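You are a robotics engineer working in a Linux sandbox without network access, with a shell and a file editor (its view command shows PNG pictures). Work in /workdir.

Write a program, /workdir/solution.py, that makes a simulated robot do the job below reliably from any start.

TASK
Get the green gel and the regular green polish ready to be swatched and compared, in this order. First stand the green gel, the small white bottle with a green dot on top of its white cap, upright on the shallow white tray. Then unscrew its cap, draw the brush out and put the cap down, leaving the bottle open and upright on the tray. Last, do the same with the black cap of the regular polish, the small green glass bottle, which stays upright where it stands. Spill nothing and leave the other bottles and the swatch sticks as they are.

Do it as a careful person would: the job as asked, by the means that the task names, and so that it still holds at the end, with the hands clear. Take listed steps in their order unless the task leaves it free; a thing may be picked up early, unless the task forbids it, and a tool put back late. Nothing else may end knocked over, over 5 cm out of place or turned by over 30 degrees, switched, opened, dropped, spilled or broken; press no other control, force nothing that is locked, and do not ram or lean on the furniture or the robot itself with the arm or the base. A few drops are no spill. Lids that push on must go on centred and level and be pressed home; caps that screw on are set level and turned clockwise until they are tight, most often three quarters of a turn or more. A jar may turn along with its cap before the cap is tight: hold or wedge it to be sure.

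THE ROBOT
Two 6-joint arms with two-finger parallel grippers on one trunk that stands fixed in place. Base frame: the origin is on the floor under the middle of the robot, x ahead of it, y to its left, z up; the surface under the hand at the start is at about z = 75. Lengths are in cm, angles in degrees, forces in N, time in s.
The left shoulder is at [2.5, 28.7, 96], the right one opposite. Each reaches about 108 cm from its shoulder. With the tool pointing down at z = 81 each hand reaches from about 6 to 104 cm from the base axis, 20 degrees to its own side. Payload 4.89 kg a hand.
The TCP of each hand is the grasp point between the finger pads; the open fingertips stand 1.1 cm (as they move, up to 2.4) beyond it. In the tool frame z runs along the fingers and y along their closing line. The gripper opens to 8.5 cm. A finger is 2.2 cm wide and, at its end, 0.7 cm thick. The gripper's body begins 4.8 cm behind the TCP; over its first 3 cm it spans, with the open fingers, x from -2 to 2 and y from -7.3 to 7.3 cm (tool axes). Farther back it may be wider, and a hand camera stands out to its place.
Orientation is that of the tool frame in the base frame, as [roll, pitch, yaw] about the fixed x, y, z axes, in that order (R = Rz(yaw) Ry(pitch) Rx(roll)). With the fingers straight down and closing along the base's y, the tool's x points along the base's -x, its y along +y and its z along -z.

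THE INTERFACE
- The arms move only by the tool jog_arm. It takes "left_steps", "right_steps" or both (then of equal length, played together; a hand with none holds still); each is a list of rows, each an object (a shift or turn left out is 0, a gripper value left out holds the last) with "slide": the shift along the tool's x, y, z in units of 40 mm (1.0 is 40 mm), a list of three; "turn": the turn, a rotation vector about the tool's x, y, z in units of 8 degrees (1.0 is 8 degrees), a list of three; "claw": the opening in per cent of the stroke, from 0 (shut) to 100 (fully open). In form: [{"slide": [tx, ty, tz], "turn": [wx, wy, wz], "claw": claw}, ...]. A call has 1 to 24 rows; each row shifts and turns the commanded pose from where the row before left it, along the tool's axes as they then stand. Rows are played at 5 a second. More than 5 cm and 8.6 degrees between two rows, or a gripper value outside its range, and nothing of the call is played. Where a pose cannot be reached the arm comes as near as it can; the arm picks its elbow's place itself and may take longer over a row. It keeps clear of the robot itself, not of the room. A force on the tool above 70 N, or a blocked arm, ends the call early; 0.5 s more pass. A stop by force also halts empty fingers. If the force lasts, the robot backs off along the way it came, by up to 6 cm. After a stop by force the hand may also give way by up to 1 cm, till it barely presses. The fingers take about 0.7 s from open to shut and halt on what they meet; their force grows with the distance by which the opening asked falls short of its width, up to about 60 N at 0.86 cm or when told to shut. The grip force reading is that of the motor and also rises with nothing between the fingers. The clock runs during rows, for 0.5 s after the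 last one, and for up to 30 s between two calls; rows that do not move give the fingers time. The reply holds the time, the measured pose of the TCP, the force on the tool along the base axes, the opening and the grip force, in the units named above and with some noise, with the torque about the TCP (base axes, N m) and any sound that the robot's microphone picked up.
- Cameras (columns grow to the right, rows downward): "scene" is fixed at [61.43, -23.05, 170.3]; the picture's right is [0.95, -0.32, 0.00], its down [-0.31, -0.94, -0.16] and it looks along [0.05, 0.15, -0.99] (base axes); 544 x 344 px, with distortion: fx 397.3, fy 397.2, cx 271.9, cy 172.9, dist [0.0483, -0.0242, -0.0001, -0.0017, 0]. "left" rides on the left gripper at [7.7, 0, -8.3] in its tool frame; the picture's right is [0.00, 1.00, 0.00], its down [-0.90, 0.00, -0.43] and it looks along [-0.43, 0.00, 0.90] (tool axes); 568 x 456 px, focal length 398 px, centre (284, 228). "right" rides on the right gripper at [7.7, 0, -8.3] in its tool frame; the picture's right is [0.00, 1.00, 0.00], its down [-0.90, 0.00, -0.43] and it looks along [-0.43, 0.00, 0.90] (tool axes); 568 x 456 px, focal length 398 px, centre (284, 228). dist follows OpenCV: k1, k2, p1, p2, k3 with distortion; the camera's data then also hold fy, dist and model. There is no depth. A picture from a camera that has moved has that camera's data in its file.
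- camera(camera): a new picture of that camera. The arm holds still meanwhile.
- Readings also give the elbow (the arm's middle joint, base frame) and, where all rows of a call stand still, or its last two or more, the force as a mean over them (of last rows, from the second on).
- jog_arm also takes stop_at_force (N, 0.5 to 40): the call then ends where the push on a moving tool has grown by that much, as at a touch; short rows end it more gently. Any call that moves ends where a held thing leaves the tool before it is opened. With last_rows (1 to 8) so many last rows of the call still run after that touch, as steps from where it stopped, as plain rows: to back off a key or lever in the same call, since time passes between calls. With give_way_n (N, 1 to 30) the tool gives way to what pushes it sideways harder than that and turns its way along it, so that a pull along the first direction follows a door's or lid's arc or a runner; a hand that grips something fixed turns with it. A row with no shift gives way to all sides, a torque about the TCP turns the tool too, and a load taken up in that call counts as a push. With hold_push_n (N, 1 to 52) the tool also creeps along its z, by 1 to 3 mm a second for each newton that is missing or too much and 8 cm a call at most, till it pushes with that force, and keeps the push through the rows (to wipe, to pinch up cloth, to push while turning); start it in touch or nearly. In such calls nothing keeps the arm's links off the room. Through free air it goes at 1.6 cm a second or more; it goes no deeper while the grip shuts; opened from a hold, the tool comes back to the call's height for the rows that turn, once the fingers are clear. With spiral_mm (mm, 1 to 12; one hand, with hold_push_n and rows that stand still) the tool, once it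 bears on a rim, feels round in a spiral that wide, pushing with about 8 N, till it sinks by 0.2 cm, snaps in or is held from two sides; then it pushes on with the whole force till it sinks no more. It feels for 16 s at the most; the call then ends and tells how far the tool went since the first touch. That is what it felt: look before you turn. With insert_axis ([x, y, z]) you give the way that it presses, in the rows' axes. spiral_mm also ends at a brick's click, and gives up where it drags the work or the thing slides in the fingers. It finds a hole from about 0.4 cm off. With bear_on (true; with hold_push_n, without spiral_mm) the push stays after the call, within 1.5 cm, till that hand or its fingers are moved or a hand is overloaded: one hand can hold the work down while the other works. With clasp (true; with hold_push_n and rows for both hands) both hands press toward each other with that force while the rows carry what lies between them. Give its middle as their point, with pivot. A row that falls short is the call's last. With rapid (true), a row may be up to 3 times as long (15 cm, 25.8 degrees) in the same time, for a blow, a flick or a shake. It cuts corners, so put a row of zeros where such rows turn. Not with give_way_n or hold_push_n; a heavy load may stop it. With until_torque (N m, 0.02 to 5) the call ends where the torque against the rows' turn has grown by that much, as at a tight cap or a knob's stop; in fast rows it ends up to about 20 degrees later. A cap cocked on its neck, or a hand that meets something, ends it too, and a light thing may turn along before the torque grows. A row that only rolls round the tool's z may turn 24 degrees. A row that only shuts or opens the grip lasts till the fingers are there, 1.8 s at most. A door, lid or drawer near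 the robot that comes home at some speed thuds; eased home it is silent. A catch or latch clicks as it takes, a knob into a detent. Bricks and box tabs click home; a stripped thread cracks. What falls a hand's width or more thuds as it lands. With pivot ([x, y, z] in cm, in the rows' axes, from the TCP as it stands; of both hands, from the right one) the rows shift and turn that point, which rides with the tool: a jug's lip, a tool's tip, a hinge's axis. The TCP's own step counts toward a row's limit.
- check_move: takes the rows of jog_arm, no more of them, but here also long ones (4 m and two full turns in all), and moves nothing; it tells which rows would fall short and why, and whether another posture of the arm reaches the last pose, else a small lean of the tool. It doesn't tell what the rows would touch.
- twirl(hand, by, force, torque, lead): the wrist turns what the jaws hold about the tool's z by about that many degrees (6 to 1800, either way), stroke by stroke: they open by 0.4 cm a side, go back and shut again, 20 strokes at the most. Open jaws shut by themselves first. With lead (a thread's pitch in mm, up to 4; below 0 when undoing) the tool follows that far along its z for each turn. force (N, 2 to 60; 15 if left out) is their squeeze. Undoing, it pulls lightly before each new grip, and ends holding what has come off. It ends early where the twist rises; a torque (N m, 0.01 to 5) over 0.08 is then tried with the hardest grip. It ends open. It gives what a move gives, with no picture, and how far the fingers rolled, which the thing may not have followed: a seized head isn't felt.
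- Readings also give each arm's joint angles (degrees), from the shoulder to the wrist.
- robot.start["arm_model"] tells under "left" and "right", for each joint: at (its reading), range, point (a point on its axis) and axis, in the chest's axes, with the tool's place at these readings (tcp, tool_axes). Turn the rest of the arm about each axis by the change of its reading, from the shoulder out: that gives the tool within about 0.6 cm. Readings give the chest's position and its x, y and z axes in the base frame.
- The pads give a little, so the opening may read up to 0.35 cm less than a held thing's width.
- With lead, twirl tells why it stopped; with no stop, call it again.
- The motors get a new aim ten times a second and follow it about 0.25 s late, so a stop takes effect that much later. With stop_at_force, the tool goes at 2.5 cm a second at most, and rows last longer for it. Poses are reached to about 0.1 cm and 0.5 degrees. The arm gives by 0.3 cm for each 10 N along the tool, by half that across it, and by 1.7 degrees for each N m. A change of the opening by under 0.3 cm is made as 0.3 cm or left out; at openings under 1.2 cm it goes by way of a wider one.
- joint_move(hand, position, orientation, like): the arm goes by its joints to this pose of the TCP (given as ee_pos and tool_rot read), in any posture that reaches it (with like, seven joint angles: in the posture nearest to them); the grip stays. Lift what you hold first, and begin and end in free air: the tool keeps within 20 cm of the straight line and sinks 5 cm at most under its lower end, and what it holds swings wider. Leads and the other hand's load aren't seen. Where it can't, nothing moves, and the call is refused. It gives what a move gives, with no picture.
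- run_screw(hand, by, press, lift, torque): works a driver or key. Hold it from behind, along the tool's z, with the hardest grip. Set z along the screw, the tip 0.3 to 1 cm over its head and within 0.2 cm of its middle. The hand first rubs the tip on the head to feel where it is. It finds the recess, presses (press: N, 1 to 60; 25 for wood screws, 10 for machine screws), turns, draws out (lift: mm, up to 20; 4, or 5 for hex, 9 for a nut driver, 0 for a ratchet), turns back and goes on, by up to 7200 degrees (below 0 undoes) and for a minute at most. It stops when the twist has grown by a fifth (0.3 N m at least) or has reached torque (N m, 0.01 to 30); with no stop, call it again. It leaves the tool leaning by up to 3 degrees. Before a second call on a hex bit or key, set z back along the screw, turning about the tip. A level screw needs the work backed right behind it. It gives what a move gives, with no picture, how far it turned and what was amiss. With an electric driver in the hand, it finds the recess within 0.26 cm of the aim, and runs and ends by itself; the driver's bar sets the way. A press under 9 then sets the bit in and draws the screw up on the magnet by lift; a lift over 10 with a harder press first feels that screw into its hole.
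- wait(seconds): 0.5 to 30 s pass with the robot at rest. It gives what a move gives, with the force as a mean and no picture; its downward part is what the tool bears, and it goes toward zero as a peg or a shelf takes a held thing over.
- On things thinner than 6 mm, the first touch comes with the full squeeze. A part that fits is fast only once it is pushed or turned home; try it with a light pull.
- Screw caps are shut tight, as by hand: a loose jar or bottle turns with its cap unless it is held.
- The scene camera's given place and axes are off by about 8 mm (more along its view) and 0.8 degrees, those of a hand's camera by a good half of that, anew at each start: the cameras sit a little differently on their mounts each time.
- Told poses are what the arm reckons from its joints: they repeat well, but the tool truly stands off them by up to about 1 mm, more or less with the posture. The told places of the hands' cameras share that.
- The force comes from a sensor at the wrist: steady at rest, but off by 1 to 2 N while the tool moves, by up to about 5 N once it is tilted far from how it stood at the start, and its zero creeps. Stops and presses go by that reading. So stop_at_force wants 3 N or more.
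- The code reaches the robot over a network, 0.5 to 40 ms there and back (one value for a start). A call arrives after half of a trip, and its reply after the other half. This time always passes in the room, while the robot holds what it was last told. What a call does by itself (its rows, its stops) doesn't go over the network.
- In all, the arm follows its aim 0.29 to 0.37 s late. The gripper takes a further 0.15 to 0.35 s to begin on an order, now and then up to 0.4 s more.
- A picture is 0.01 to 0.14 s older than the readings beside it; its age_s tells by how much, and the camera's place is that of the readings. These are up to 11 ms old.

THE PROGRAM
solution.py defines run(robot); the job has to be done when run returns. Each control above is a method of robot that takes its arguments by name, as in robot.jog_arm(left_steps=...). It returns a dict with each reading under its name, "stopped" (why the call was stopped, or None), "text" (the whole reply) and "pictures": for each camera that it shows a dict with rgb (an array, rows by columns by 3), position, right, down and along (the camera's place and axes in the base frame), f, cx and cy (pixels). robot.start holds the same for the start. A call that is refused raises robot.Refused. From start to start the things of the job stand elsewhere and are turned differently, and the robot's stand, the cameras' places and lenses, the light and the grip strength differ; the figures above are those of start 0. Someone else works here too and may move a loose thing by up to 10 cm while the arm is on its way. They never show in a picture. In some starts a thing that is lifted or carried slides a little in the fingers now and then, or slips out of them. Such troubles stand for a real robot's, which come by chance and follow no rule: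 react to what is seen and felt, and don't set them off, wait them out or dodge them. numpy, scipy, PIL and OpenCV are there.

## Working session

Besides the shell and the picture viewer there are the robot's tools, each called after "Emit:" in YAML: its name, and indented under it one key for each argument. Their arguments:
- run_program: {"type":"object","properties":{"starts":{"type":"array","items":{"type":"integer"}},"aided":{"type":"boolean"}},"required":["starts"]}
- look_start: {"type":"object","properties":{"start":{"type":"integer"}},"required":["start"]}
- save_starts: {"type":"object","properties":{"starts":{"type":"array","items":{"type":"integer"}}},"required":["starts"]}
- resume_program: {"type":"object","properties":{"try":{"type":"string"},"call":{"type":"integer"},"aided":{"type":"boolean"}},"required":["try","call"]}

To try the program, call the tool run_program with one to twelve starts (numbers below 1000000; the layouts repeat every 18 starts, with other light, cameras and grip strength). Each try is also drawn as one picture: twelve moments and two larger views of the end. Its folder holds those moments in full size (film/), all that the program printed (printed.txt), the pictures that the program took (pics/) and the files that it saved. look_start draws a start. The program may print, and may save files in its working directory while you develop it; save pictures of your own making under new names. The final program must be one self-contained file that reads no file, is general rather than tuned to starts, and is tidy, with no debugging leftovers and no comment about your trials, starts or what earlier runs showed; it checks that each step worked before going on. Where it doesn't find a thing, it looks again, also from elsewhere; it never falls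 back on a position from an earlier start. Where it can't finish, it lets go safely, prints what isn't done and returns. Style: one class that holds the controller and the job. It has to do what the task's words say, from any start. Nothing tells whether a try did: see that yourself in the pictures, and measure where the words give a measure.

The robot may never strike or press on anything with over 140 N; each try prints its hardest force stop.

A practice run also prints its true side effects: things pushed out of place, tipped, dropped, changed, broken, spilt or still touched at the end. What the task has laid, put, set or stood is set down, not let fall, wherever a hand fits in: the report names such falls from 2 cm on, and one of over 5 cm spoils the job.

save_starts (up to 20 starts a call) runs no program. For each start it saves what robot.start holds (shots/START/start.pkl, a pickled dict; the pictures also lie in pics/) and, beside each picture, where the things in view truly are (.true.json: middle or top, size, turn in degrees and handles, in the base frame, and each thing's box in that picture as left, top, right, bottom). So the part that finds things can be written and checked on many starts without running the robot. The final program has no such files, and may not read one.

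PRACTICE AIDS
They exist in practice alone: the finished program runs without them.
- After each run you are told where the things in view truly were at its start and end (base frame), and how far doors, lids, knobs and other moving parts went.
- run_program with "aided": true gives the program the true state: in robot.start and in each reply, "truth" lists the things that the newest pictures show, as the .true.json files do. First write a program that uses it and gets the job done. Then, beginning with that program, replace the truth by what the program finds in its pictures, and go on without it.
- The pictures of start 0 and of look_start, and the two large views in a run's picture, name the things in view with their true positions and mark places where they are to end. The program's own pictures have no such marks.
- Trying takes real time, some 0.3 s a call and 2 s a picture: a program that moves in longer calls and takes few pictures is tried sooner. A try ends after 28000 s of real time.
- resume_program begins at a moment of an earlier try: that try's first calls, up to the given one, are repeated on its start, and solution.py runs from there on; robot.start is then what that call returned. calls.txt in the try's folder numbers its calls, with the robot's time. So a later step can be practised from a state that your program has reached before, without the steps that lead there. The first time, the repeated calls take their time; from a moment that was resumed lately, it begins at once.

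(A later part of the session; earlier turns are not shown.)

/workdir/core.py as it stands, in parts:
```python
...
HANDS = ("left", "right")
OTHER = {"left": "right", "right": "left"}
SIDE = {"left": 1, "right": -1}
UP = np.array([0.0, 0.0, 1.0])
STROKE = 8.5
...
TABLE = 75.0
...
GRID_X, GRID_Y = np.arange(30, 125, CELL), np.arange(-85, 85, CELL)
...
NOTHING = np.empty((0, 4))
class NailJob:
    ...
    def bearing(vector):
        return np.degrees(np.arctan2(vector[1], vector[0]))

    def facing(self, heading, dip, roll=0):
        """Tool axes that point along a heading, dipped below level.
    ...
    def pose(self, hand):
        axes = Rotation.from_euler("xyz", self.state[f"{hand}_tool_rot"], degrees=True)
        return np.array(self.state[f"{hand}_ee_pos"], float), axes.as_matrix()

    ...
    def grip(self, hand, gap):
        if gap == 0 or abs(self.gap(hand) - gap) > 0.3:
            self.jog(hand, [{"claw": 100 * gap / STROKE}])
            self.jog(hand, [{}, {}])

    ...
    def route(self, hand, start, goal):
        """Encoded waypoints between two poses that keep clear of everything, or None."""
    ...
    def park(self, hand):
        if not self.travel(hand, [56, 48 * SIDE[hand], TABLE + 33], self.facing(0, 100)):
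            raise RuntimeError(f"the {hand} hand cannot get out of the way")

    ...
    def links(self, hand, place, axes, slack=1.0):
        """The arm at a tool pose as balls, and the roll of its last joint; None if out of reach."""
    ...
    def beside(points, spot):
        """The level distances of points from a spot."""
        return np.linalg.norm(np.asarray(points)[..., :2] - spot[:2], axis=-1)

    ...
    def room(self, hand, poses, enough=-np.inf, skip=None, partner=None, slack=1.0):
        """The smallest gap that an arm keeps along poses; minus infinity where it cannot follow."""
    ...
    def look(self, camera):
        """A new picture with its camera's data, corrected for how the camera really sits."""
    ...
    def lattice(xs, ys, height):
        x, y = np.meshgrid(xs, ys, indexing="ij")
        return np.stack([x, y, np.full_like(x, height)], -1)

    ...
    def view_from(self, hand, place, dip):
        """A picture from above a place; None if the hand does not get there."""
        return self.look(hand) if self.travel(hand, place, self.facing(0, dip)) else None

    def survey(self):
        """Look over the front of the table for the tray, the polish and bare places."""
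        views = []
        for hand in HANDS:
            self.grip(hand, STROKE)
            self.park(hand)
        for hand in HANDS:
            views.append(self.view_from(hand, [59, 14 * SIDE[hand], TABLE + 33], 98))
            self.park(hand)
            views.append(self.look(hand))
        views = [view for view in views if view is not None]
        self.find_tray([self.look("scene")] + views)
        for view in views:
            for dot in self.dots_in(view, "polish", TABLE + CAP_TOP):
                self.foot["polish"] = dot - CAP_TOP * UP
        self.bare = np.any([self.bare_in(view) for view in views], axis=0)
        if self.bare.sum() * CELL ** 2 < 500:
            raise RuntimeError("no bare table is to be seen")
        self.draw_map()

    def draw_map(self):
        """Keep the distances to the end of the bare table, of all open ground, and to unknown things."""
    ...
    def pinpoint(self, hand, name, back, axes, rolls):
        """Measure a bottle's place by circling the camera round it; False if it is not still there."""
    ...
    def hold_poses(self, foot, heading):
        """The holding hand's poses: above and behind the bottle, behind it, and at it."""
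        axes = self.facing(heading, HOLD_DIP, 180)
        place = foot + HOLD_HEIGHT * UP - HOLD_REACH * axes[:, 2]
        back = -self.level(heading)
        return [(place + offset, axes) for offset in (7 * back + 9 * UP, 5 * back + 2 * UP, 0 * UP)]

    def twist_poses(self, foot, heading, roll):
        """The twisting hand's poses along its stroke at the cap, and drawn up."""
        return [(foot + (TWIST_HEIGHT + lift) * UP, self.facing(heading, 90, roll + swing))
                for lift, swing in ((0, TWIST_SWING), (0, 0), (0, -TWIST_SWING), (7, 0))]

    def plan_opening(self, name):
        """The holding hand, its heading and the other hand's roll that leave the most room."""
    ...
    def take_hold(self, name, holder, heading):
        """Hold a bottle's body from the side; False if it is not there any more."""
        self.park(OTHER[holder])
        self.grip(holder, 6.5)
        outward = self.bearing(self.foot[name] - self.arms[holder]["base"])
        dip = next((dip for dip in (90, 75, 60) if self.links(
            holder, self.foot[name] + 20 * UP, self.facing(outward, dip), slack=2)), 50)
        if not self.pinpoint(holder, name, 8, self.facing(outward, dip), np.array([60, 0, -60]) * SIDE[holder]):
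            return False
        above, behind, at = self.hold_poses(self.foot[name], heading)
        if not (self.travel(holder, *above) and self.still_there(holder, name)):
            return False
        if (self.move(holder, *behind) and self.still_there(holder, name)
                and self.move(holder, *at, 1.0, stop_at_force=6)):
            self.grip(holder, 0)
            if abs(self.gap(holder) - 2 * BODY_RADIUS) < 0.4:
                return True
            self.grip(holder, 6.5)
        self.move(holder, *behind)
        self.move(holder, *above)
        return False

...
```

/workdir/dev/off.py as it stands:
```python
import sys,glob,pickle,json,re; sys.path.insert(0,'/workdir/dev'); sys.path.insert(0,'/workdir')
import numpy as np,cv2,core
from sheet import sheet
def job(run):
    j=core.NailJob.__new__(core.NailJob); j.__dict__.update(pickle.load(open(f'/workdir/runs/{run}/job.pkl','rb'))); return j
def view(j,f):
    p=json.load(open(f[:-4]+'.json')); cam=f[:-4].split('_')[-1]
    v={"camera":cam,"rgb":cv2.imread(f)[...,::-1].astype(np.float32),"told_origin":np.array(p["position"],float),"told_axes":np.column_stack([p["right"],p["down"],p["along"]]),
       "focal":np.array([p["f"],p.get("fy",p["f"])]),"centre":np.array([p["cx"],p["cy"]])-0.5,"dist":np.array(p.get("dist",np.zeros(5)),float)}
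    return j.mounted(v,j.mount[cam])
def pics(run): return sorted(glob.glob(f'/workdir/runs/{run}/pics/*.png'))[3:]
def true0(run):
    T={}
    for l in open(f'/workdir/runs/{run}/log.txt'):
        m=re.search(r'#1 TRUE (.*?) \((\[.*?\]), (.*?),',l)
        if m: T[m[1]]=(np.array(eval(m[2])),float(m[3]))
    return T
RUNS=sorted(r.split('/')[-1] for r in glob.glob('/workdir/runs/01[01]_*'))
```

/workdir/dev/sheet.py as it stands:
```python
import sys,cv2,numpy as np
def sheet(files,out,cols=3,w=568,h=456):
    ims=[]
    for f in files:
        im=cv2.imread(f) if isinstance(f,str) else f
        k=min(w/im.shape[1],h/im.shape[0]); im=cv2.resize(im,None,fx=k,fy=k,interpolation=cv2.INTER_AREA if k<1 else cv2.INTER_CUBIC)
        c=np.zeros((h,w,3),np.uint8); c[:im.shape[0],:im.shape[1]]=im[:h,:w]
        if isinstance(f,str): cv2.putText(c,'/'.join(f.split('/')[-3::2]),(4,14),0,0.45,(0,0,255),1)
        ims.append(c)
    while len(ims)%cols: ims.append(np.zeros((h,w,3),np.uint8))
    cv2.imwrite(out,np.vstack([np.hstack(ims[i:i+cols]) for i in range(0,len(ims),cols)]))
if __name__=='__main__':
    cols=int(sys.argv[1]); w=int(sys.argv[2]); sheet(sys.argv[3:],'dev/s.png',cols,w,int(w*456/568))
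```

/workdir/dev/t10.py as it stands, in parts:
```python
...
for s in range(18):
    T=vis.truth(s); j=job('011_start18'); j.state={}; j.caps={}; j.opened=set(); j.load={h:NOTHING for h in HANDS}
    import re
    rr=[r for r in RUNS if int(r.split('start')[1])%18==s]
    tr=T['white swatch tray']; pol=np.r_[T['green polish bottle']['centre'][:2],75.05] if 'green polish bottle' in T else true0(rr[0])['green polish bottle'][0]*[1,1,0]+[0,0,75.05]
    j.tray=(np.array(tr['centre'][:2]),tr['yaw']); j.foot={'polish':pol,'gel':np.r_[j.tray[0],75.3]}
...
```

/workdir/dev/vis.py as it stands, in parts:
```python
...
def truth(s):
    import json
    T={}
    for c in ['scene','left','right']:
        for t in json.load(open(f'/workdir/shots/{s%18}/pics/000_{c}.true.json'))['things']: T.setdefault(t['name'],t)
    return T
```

View /workdir/dev/s.png

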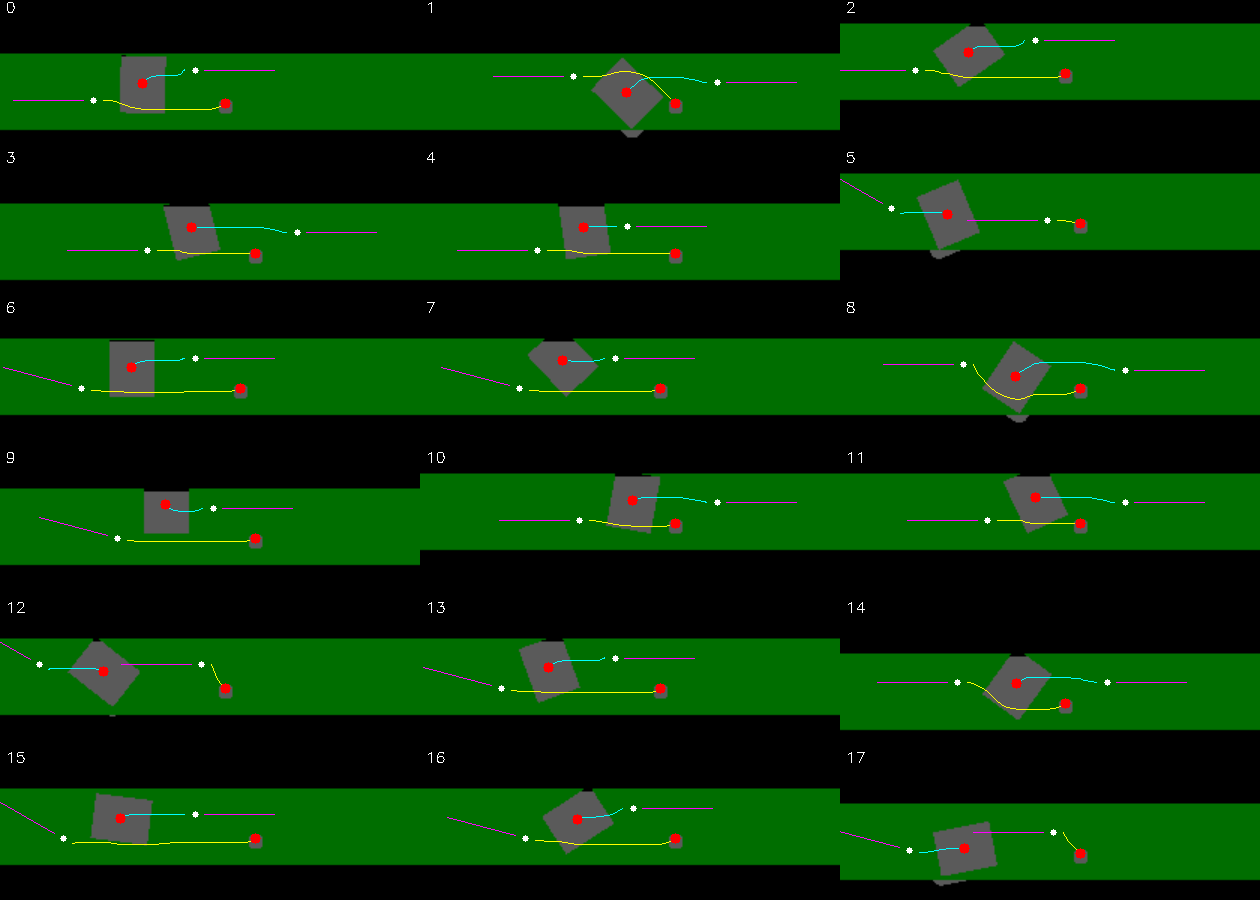

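```bash
cd /workdir && python3 - <<'E'
s=open('core.py').read()
def rep(a,b):
    global s
    assert s.count(a)==1,(a,s.count(a)); s=s.replace(a,b)
rep('[56, 48 * SIDE[hand], TABLE + 33]','[52, 64 * SIDE[hand], TABLE + 33]')
rep('''        views = []
        for hand in HANDS:
            self.grip(hand, STROKE)
            self.park(hand)
        for hand in HANDS:
            views.append(self.view_from(hand, [59, 14 * SIDE[hand], TABLE + 33], 98))
            self.park(hand)
            views.append(self.look(hand))
''','''        views = []
        self.park("right")
        for hand in HANDS:
            self.grip(hand, STROKE)
            views += [self.view_from(hand, [59, aside * SIDE[hand], TABLE + 33], 98) for aside in (14, 48)]
            self.park(hand)
''')
rep('''        outward = self.bearing(self.foot[name] - self.arms[holder]["base"])
        dip = next((dip for dip in (90, 75, 60) if self.links(
            holder, self.foot[name] + 20 * UP, self.facing(outward, dip), slack=2)), 50)
        if not self.pinpoint(holder, name, 8, self.facing(outward, dip), np.array([60, 0, -60]) * SIDE[holder]):
''','''        outward = self.bearing(self.foot[name] - self.arms[holder]["base"])
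        dip = next((dip for dip in (90, 75, 60) if self.links(
            holder, self.foot[name] + 20 * UP, self.facing(outward, dip), slack=2)), 50)
        if not self.pinpoint(holder, name, 8, self.facing(outward, dip), np.array([60, 0, -60]) * SIDE[holder]):
''')
open('core.py','w').write(s)
E
cd dev && cat > t11.py <<'E'
from off import *
from core import *
import vis
from scipy.spatial.transform import Rotation
def put(j,hand,place,axes):
    j.state[f'{hand}_ee_pos']=place; j.state[f'{hand}_tool_rot']=Rotation.from_matrix(axes).as_euler('xyz',degrees=True)
for s in (0,5,12,15,17):
    T=vis.truth(s); j=job('011_start18'); j.state={}; j.caps={}; j.opened=set(); j.load={h:NOTHING for h in HANDS}
    rr=[r for r in RUNS if int(r.split('start')[1])%18==s]
    tr=T['white swatch tray']; pol=np.r_[T['green polish bottle']['centre'][:2],75.05] if 'green polish bottle' in T else true0(rr[0])['green polish bottle'][0]*[1,1,0]+[0,0,75.05]
    j.tray=(np.array(tr['centre'][:2]),tr['yaw']); j.foot={'polish':pol,'gel':np.r_[j.tray[0],75.3]}
    c=j.lattice(GRID_X,GRID_Y,75.); j.bare=(c[...,0]>pol[0]-17)&(c[...,0]<pol[0]+9)&(np.abs(c[...,1])<80)&(j.beside(c,pol+[1,0,0])>2.5); j.draw_map()
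    for h in HANDS: put(j,h,np.array([52,64*SIDE[h],108.]),j.facing(0,100))
    name='gel'; foot=j.foot[name]
    print(s,'left vertical reach',[ (lift,j.links('left',foot+(7.9+lift)*UP,j.facing(80,90)) is not None) for lift in (0,7)])
    for holder,hs in (('right',(60,70,80,90,100)),('left',(-50,-60,-70,-80,-90,-100,-110))):
        print('  ',holder,[(h,round(j.room(holder,j.hold_poses(foot,h)[1:],skip=name,partner=j.twist_poses(foot,h,0)[1]),1),round(j.room(OTHER[holder],j.twist_poses(foot,h,0),skip=name,partner=j.hold_poses(foot,h)[-1]),1),round(j.room(holder,j.hold_poses(foot,h)[:1]),1)) for h in hs].__repr__().replace('np.float64',''))
    holder,heading,roll=j.plan_opening(name); outward=j.bearing(foot-j.arms[holder]['base'])
    dip=next((dip for dip in (90,75,60) if j.links(holder,foot+20*UP,j.facing(outward,dip),slack=2)),50)
    ax=j.facing(outward,dip); last=j.pose(holder); res=[]
    for r in np.array([60,0,-60])*SIDE[holder]:
        p=(foot+7.7*UP-8*ax[:,2],ax@Rotation.from_euler('z',r,degrees=True).as_matrix()); res.append(j.route(holder,last,p) is not None); last=p
    print('  ',holder,heading,'dip',dip,res,j.route(holder,last,j.hold_poses(foot,heading)[0]) is not None, 'back',j.route(holder,j.hold_poses(foot,heading)[0],j.pose(holder)) is not None)
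E
python3 t11.py
```

```text
0 left vertical reach [(0, True), (7, True)]
   right [(60, (3.1), (4.3), (5.9)), (70, (3.1), (4.3), (5.9)), (80, (3.1), (4.3), (5.9)), (90, (3.1), -inf, (5.9)), (100, (3.1), -inf, (5.9))]
   left [(-50, -inf, (4.3), -inf), (-60, (-1.4), (4.3), (5.9)), (-70, (-0.9), (4.3), (5.9)), (-80, (-0.1), (4.3), (5.9)), (-90, (1.3), (4.3), (5.9)), (-100, (2.0), (4.3), (5.9)), (-110, (1.8), (4.3), (5.2))]
   right 80 dip 90 [True, True, True] True back True
5 left vertical reach [(0, False), (7, False)]
   right [(60, (4.5), -inf, (5.9)), (70, (4.5), -inf, (5.9)), (80, (4.5), -inf, (5.9)), (90, (4.5), -inf, (5.8)), (100, (2.4), -inf, (4.2))]
   left [(-50, -inf, (4.3), -inf), (-60, -inf, (4.3), -inf), (-70, (-1.3), (4.3), (4.3)), (-80, (-2.3), (4.3), (2.8)), (-90, (-4.1), (4.3), (3.0)), (-100, (-2.5), (4.3), (4.2)), (-110, (-1.0), (4.3), (2.8))]
   left -110 dip 75 [True, True, True] True back True
12 left vertical reach [(0, False), (7, False)]
   right [(60, (4.5), -inf, (5.9)), (70, (4.5), -inf, (5.9)), (80, (4.5), -inf, (5.9)), (90, (4.5), -inf, (5.9)), (100, (4.5), -inf, (5.9))]
   left [(-50, -inf, (4.3), -inf), (-60, -inf, (4.3), -inf), (-70, (-1.3), (4.3), (5.9)), (-80, (-0.9), (4.3), (5.2)), (-90, (-3.7), (4.3), (4.4)), (-100, (-4.5), (4.3), (4.9)), (-110, (-2.3), (4.3), (4.7))]
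   left -80 dip 60 [True, True, True] True back True
15 left vertical reach [(0, True), (7, True)]
   right [(60, (3.1), (4.3), (5.9)), (70, (3.1), (4.3), (5.9)), (80, (3.1), (4.3), (5.9)), (90, (3.1), -inf, (5.9)), (100, (3.1), -inf, (5.9))]
   left [(-50, -inf, (4.3), -inf), (-60, -inf, (4.3), (5.9)), (-70, (-1.2), (4.3), (5.9)), (-80, (-0.7), (4.3), (5.9)), (-90, (-0.5), (4.3), (4.8)), (-100, (-1.7), (4.3), (5.7)), (-110, (-0.1), (4.3), (5.3))]
   right 80 dip 90 [True, True, True] True back True
17 left vertical reach [(0, False), (7, False)]
   right [(60, (4.5), -inf, (5.9)), (70, (4.5), -inf, (5.9)), (80, (4.5), -inf, (5.9)), (90, (3.2), -inf, (4.6)), (100, (1.0), -inf, (3.1))]
   left [(-50, -inf, (4.0), -inf), (-60, (-1.4), (4.3), (5.9)), (-70, (-1.0), (4.2), (5.9)), (-80, (-2.6), (4.0), (5.8)), (-90, (-4.4), (3.9), (4.6)), (-100, (-3.7), (4.2), (3.0)), (-110, (-1.0), (4.3), (1.9))]
   left -70 dip 60 [True, True, True] True back True
```

```bash
cd /workdir && wc -l core.py && sed -n 1,420p core.py
```

```text
1068 core.py
"""Stand the green gel on the swatch tray, then open it and the green polish.

One hand holds a bottle from the side while the other unscrews its cap from above, draws the
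brush out and lays the cap on bare table. Lengths are in cm and angles in degrees.
"""
import itertools

import cv2
import numpy as np
from scipy import ndimage
from scipy.optimize import least_squares
from scipy.sparse import csgraph, csr_matrix
from scipy.spatial.transform import Rotation

HANDS = ("left", "right")
OTHER = {"left": "right", "right": "left"}
SIDE = {"left": 1, "right": -1}
UP = np.array([0.0, 0.0, 1.0])
STROKE = 8.5

# The table and the things on it; heights of a bottle count from its foot.
TABLE = 75.0
TRAY_SIZE, TRAY_RIM, TRAY_FLOOR = np.array([19.0, 15.0]), 1.2, 0.3
BODY_RADIUS, BODY_TOP, NECK_TOP = 1.65, 3.0, 5.2
CAP_RADIUS, CAP_BOTTOM, CAP_TOP, DOT_RADIUS, PITCH = 0.92, 4.1, 7.7, 0.61, 0.27
CAP_LENGTH, BRUSH_LENGTH = 7.0, 3.4
CLUTTER_HEIGHT = 10.5

# The grid of the table map.
CELL = 0.5
GRID_X, GRID_Y = np.arange(30, 125, CELL), np.arange(-85, 85, CELL)

# How the hands take hold, carry and lay down.
FINGER_REACH = 2.35
HOLD_DIP, HOLD_HEIGHT, HOLD_REACH = 26, 2.2, 1.2
TWIST_HEIGHT, TWIST_SWING = 7.9, 45
PICK_HEIGHT, PICK_REACH, CARRY_HEIGHT = 6.3, 0.8, 2.0
BRUSH_REACH, BRUSH_HEIGHT = 7.2, 3.3
LAY_DIP, LAY_HEIGHT = 20.5, 2.82

# The gripper as balls (x, y, z, radius) in the tool frame: fingers, links, side box and camera.
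GRIPPER = np.array(
    [(x, y, z, r) for y in (-1, 1) for x, y, z, r in (
        (0, 3.2 * y, 1.0, 1.3), (0, 5.0 * y, -3.5, 1.8), (0, 5.6 * y, -8.0, 1.8),
        (-5.3, 1.2 * y, -8.8, 0.4), (-5.3, 1.2 * y, -12.3, 0.4))]
    + [(0, 0, -7.0, 2.2), (8.2, 0, -10.2, 1.9)])
HELD_CAP = np.array([(0, 0, 3.0, 1.0), (0, 0, 6.8, 0.5)])
HELD_NEAR = np.array([(0, 0, 1.5, 1.0)])
NOTHING = np.empty((0, 4))


class NailJob:
    """The controller and the job. A step that cannot go on raises RuntimeError."""

    def __init__(self, robot):
        self.robot = robot
        self.state = dict(robot.start)
        self.arms = {hand: self.measure_arm(hand) for hand in HANDS}
        self.load = {hand: NOTHING for hand in HANDS}
        self.mount = {camera: np.zeros(6) for camera in HANDS + ("scene",)}
        self.sightings = []
        self.tray = None
        self.foot = {}
        self.caps = {}
        self.opened = set()
        self.doubts = []
        self.bare = self.bare_room = self.ground_room = self.clutter_room = None

    # ------------------------------------------------------------------ poses

    @staticmethod
    def level(heading):
        """The level unit vector of a heading."""
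        return np.array([np.cos(np.radians(heading)), np.sin(np.radians(heading)), 0.0])

    @staticmethod
    def bearing(vector):
        return np.degrees(np.arctan2(vector[1], vector[0]))

    def facing(self, heading, dip, roll=0):
        """Tool axes that point along a heading, dipped below level.

        At roll 0 the camera is under or behind the hand, at roll 180 on top of it.
        """
        z = np.cos(np.radians(dip)) * self.level(heading) - np.sin(np.radians(dip)) * UP
        y = self.level(heading + 90)
        spin = Rotation.from_euler("z", roll, degrees=True).as_matrix()
        return np.column_stack([np.cross(y, z), y, z]) @ spin

    def encode(self, place, axes):
        """A pose as place, lean from the vertical and yaw, in which paths run straight."""
        hinge = np.cross(-UP, axes[:, 2])
        sine = np.linalg.norm(hinge)
        lean = hinge * np.degrees(np.arctan2(sine, -axes[2, 2])) / max(sine, 1e-9)
        yaw = self.bearing(Rotation.from_rotvec(-lean, degrees=True).apply(axes[:, 0]))
        return np.r_[place, lean[:2], yaw]

    def decode(self, code):
        x = self.level(code[5])
        upright = np.column_stack([x, np.cross(-UP, x), -UP])
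        return code[:3], Rotation.from_rotvec([*code[3:5], 0], degrees=True).as_matrix() @ upright

    def path(self, codes, step, turn):
        """Poses through the encoded ones, no more than step and turn apart."""
        poses = []
        for start, end in zip(codes, codes[1:]):
            change = end - start
            size = max(np.linalg.norm(change[:3]) / step,
                       np.hypot(np.linalg.norm(change[3:5]) * 1.2, change[5] * 1.2) / turn)
            count = int(np.ceil(size - 1e-6))
            poses += [self.decode(start + change * (i + 1) / count) for i in range(count)]
        return poses

    # ------------------------------------------------------------- controller

    def pose(self, hand):
        axes = Rotation.from_euler("xyz", self.state[f"{hand}_tool_rot"], degrees=True)
        return np.array(self.state[f"{hand}_ee_pos"], float), axes.as_matrix()

    def gap(self, hand):
        return self.state[f"{hand}_finger_gap"]

    def force(self, hand):
        return np.array(self.state.get(f"{hand}_mean force", self.state[f"{hand}_force"]))

    @staticmethod
    def rows(poses):
        """The rows of jog_arm that lead from the first pose through the others."""
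        return [{"slide": (axes.T @ (goal - place) / 4).tolist(),
                 "turn": (Rotation.from_matrix(axes.T @ turned).as_rotvec(degrees=True) / 8).tolist()}
                for (place, axes), (goal, turned) in zip(poses, poses[1:])]

    def jog(self, hand, rows, **options):
        """Play rows; False if the robot stopped them early."""
        for first in range(0, len(rows), 24):
            self.state = self.robot.jog_arm(**{f"{hand}_steps": rows[first:first + 24]}, **options)
            if self.state["stopped"]:
                return False
        return True

    def grip(self, hand, gap):
        if gap == 0 or abs(self.gap(hand) - gap) > 0.3:
            self.jog(hand, [{"claw": 100 * gap / STROKE}])
            self.jog(hand, [{}, {}])

    def holds_cap(self, hand):
        self.jog(hand, [{}, {}, {}])
        return abs(self.gap(hand) - 2 * CAP_RADIUS) < 0.45

    def follow(self, hand, poses, **options):
        """Go through poses and come to rest; False if stopped or left short of the last."""
        if not self.jog(hand, self.rows([self.pose(hand)] + poses) + [{}, {}, {}], **options):
            return False
        return not poses or np.linalg.norm(self.pose(hand)[0] - poses[-1][0]) < 1.0

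    def move(self, hand, place, axes=None, step=2.0, **options):
        """Go straight to a pose near by."""
        start = self.encode(*self.pose(hand))
        goal = self.encode(place, self.pose(hand)[1] if axes is None else axes)
        goal[5] = start[5] + (goal[5] - start[5] + 180) % 360 - 180
        return self.follow(hand, self.path([start, goal], step, 8), **options)

    def shift(self, hand, by, step=1.0, **options):
        return self.move(hand, self.pose(hand)[0] + by, step=step, **options)

    def route(self, hand, start, goal):
        """Encoded waypoints between two poses that keep clear of everything, or None."""
        first, last = self.encode(*start), self.encode(*goal)
        at_goal = self.room(hand, [goal])
        if at_goal < -0.5:
            return None
        wanted = min(2.0, self.room(hand, [start], slack=0) - 0.3, at_goal - 0.3)
        last[5] = first[5] + (last[5] - first[5] + 180) % 360 - 180
        higher = max(first[2], last[2])
        for height, upright, wrap in itertools.product(
                (None, higher, higher + 5, max(higher + 10, TABLE + 25)), (None, 0.5, 0, 1), (0, 360)):
            end = last - np.r_[np.zeros(5), wrap * np.sign(last[5] - first[5])]
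            raised = [np.r_[code[:2], code[2] if height is None else height, code[3:]]
                      for code in (first, end)]
            if upright is not None:
                middle = (raised[0] + upright * (raised[1] - raised[0])) * [1, 1, 1, 0, 0, 1]
                raised.insert(1, middle)
            codes = [first] + raised + [end]
            room = self.room(hand, [start] + self.path(codes, 3, 15), wanted, slack=0)
            if np.isfinite(room) and room >= wanted:
                return codes
        return None

    def travel(self, hand, place, axes, step=4.0):
        """Go to a pose in free air by a clear route; False if there is none or it was cut short."""
        codes = self.route(hand, self.pose(hand), (np.asarray(place, float), axes))
        return codes is not None and self.follow(hand, self.path(codes, step, 8))

    def park(self, hand):
        if not self.travel(hand, [52, 64 * SIDE[hand], TABLE + 33], self.facing(0, 100)):
            raise RuntimeError(f"the {hand} hand cannot get out of the way")

    # ------------------------------------------------------ reach and clearance

    def measure_arm(self, hand):
        """The arm's base and link lengths, from its model."""
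        model = self.state["arm_model"][hand]
        chest = np.array(self.state["chest position"])
        base, shoulder, _, elbow, wrist, knuckle, _ = np.array(model["point"]) + chest
        across, tool = np.array(model["axis"][1]), np.array(model["tool_axes"][2])
        to_tcp = np.array(model["tcp"]) + chest - knuckle
        return {"base": base, "side": (knuckle - base) @ across,
                "upper": np.linalg.norm(np.cross(elbow - shoulder, across)),
                "fore": np.linalg.norm(np.cross(wrist - elbow, across)),
                "link": np.linalg.norm(np.cross(to_tcp, tool)), "hand": to_tcp @ tool}

    def links(self, hand, place, axes, slack=1.0):
        """The arm at a tool pose as balls, and the roll of its last joint; None if out of reach."""
        arm, tool = self.arms[hand], axes[:, 2]
        base, upper, fore = arm["base"], arm["upper"], arm["fore"]
        hub = place - arm["hand"] * tool
        distance = np.linalg.norm((hub - base)[:2])
        if distance < 25:
            return None
        swing = self.bearing(hub - base) - np.degrees(np.arcsin(arm["side"] / distance))
        ahead, across = self.level(swing), self.level(swing + 90)
        link = np.cross(tool, across)
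        if np.linalg.norm(link) < 0.28 * slack:
            return None
        link /= np.linalg.norm(link)
        offset = arm["side"] * across
        knuckle = hub - arm["link"] * link
        wrist = knuckle - offset
        span = np.linalg.norm(wrist - base)
        if not 25 < span < upper + fore - slack:
            return None
        rise = (np.arcsin((wrist - base)[2] / span)
                + np.arccos((upper ** 2 + span ** 2 - fore ** 2) / (2 * upper * span)))
        elbow = base + upper * (np.cos(rise) * ahead + np.sin(rise) * UP)
        bones = ((base + offset, elbow + offset, 6.0, 6), (elbow, wrist, 4.5, 8),
                 (wrist - 0.15 * offset, knuckle, 4.5, 4), (knuckle - 2 * link, hub, 4.5, 4),
                 (hub - 2 * tool, place - 13 * tool, 4.2, 4))
        balls = [np.c_[np.linspace(start, end, count), np.full(count, radius)]
                 for start, end, radius, count in bones]
        return np.vstack(balls), np.degrees(np.arctan2(axes[:, 1] @ link, -axes[:, 0] @ link))

    def gripper(self, hand, place, axes):
        balls = np.vstack([GRIPPER, self.load[hand]])
        return np.c_[place + balls[:, :3] @ axes.T, balls[:, 3]]

    @staticmethod
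    def apart(balls, others):
        """The smallest gap between two sets of balls."""
        between = np.linalg.norm(balls[:, None, :3] - others[None, :, :3], axis=-1)
        return (between - balls[:, None, 3] - others[None, :, 3]).min()

    @staticmethod
    def read_map(grid, points):
        cells = (np.atleast_2d(points)[:, :2] - [GRID_X[0], GRID_Y[0]]) / CELL
        return ndimage.map_coordinates(grid, cells.T, order=1, mode="nearest")

    def way(self, cost, start, goal):
        """The cheapest way over the map between two points, as points at height 0, 1 cm apart."""
        points = self.lattice(GRID_X, GRID_Y, 0.0).reshape(-1, 3)
        index = np.arange(cost.size).reshape(cost.shape)
        first, second = np.hstack([np.reshape(pair, (2, -1)) for pair in (
            (index[:-1], index[1:]), (index[:, :-1], index[:, 1:]),
            (index[:-1, :-1], index[1:, 1:]), (index[:-1, 1:], index[1:, :-1]))])
        weights = np.linalg.norm(points[first] - points[second], axis=1) * (cost.flat[first] + cost.flat[second])
        here, end = (self.beside(points, spot).argmin() for spot in (start, goal))
        graph = csr_matrix((weights, (first, second)), (cost.size, cost.size))
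        onward = csgraph.dijkstra(graph, directed=False, indices=end, return_predecessors=True)[1]
        way = [start * [1, 1, 0]] * 5
        while here != end:
            way.append(points[here])
            here = onward[here]
        way = ndimage.uniform_filter1d(np.array(way + [goal * [1, 1, 0]] * 5), 9, axis=0, mode="nearest")
        covered = np.r_[0, np.cumsum(np.linalg.norm(np.diff(way, axis=0), axis=1))]
        marks = np.linspace(0, covered[-1], int(covered[-1]) + 2)
        return np.column_stack([np.interp(marks, covered, values) for values in way.T])

    @staticmethod
    def beside(points, spot):
        """The level distances of points from a spot."""
        return np.linalg.norm(np.asarray(points)[..., :2] - spot[:2], axis=-1)

    def outside_tray(self, points):
        """How far points lie outside the tray's outline; below zero inside it."""
        middle, turn = self.tray
        sides = np.column_stack([self.level(turn)[:2], self.level(turn + 90)[:2]])
        excess = np.abs((points[..., :2] - middle) @ sides) - TRAY_SIZE / 2
        return np.linalg.norm(np.maximum(excess, 0), axis=-1) + np.minimum(excess.max(-1), 0)

    def room_of(self, balls, skip=None):
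        """The smallest gap between balls and the things on the table, but for the bottle skip."""
        things = [(self.beside(balls, foot) - BODY_RADIUS, 0.2 + (NECK_TOP if name in self.opened else CAP_TOP))
                  for name, foot in self.foot.items() if name != skip]
        things += [(self.beside(balls, spot) - CAP_LENGTH / 2, 2 * CAP_RADIUS) for spot in self.caps.values()]
        if self.tray is not None and skip is None:
            things.append((self.outside_tray(balls), TRAY_RIM))
        if self.clutter_room is not None:
            things.append((self.read_map(self.clutter_room, balls), CLUTTER_HEIGHT))
        gaps = [np.hypot(np.maximum(beside, 0), np.maximum(balls[:, 2] - TABLE - height, 0)) - balls[:, 3]
                for beside, height in things]
        return np.min(gaps) if gaps else np.inf

    def room(self, hand, poses, enough=-np.inf, skip=None, partner=None, slack=1.0):
        """The smallest gap that an arm keeps along poses; minus infinity where it cannot follow."""
        other = OTHER[hand]
        partner = partner or self.pose(other)
        partner_links = self.links(other, *partner, slack=0)
        partner_grip = self.gripper(other, *partner)
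        least, last_roll = np.inf, None
        for place, axes in poses:
            reached = self.links(hand, place, axes, slack)
            if reached is None:
                return -np.inf
            links, roll = reached
            if abs(roll) > 170 or (last_roll is not None and abs(roll - last_roll) > 120):
                return -np.inf
            last_roll = roll
            balls = np.vstack([links, self.gripper(hand, place, axes)])
            gaps = [least, (links[:, 2] - links[:, 3]).min() - TABLE, self.room_of(balls, skip)]
            if partner_links is not None:
                gaps.append(self.apart(balls, partner_links[0]))
            if skip is None:
                gaps.append(self.apart(balls, partner_grip))
            least = min(gaps)
            if least < enough:
                break
        return least

    # ----------------------------------------------------------------- cameras

    def look(self, camera):
        """A new picture with its camera's data, corrected for how the camera really sits."""
        picture = self.robot.camera(camera=camera)["pictures"][camera]
        view = {"camera": camera, "rgb": np.asarray(picture["rgb"], np.float32),
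                "told_origin": np.array(picture["position"], float),
                "told_axes": np.column_stack([picture["right"], picture["down"], picture["along"]]),
                "focal": np.array([picture["f"], picture.get("fy", picture["f"])]),
                "centre": np.array([picture["cx"], picture["cy"]]) - 0.5,
                "dist": np.array(picture.get("dist", np.zeros(5)), float)}
        return self.mounted(view, self.mount[camera])

    @staticmethod
    def mounted(view, mount):
        twist = Rotation.from_rotvec(mount[3:], degrees=True).as_matrix()
        return {**view, "origin": view["told_origin"] + view["told_axes"] @ mount[:3],
                "axes": view["told_axes"] @ twist}

    @staticmethod
    def project(view, points):
        local = (points - view["origin"]) @ view["axes"]
        depth = np.maximum(local[..., 2], 1e-3)
        x, y = local[..., 0] / depth, local[..., 1] / depth
        k1, k2, p1, p2, k3 = view["dist"]
        r2 = np.minimum(x * x + y * y, 1.5)
        radial = 1 + r2 * (k1 + r2 * (k2 + r2 * k3))
        u = x * radial + 2 * p1 * x * y + p2 * (r2 + 2 * x * x)
        v = y * radial + p1 * (r2 + 2 * y * y) + 2 * p2 * x * y
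        return np.stack([u, v], -1) * view["focal"] + view["centre"]

    @staticmethod
    def cast(view, pixels, height):
        """Where the rays of pixels meet a level plane."""
        flat = (np.asarray(pixels, float) - view["centre"]) / view["focal"]
        flat = cv2.undistortPoints(flat.reshape(-1, 1, 2), np.eye(3), view["dist"]).reshape(flat.shape)
        rays = np.concatenate([flat, np.ones_like(flat[..., :1])], -1) @ view["axes"].T
        return view["origin"] + rays * (height - view["origin"][2]) / np.minimum(rays[..., 2:], -1e-3)

    def sample(self, view, points):
        """The colours at a two-way array of points, and which of them lie in the picture."""
        pixels = np.clip(self.project(view, points), -9, 9999).astype(np.float32)
        colours = cv2.remap(view["rgb"], pixels[..., 0], pixels[..., 1], cv2.INTER_LINEAR,
                            borderMode=cv2.BORDER_REPLICATE)
        return colours, ((pixels >= 1) & (pixels <= np.array(view["rgb"].shape[1::-1]) - 2)).all(-1)

    @staticmethod
    def lattice(xs, ys, height):
        x, y = np.meshgrid(xs, ys, indexing="ij")
        return np.stack([x, y, np.full_like(x, height)], -1)

    @staticmethod
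    def greenness(rgb):
        return (rgb[..., 1] - np.maximum(rgb[..., 0], rgb[..., 2])) / (rgb[..., 1] + 12)

    def dots_in(self, view, name, height):
        """The green dots at a height, on white caps for the gel and black ones for the polish."""
        green = self.greenness(cv2.GaussianBlur(view["rgb"], (0, 0), 0.8))
        circle = np.array([self.level(angle) for angle in range(0, 360, 15)])
        rings = np.array([0.3, 0.7, 0.76, 0.82])[:, None, None] * circle
        dots = []
        for threshold in (0.3, 0.18, 0.42, 0.09):
            mask = (green > threshold).astype(np.uint8)
            for outline in cv2.findContours(mask, cv2.RETR_LIST, cv2.CHAIN_APPROX_NONE)[0]:
                if len(outline) < 16:
                    continue
                rim = self.cast(view, outline[:, 0], height)
                shape = cv2.moments((rim - rim[0])[:, :2].astype(np.float32))
                if shape["m00"] < 0.3:
                    continue
                middle = rim[0] + np.array([shape["m10"], shape["m01"], 0]) / shape["m00"]
                radii = np.linalg.norm(rim - middle, axis=1)
                if not 0.7 < radii.mean() / DOT_RADIUS < 1.3 or radii.std() > 0.12 * radii.mean():
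                    continue
                colours, seen = self.sample(view, middle + rings)
                tones = np.median(colours[..., 1], axis=1)
                contrast = tones[1:].min() / tones[0]
                fits = contrast > 0.8 if name == "gel" else contrast < 0.65
                if fits and seen.all() and all(np.linalg.norm(middle - dot) > 1 for dot in dots):
                    dots.append(middle)
        return dots

    def dot_near(self, view, name, guess, within):
        dots = [dot for dot in self.dots_in(view, name, guess[2]) if np.linalg.norm(dot - guess) < within]
        return min(dots, key=lambda dot: np.linalg.norm(dot - guess), default=None)

    def glares(self, view, top):
        """Whether a cap's top mirrors a lamp, which would hide its dot."""
        span = np.linspace(-0.35, 0.35, 5)
        colours, seen = self.sample(view, top + self.lattice(span, span, 0.0))
        return seen.all() and np.median(colours[..., 1]) >= np.percentile(view["rgb"][..., 1], 85)

    def skin(self, view, foot):
```

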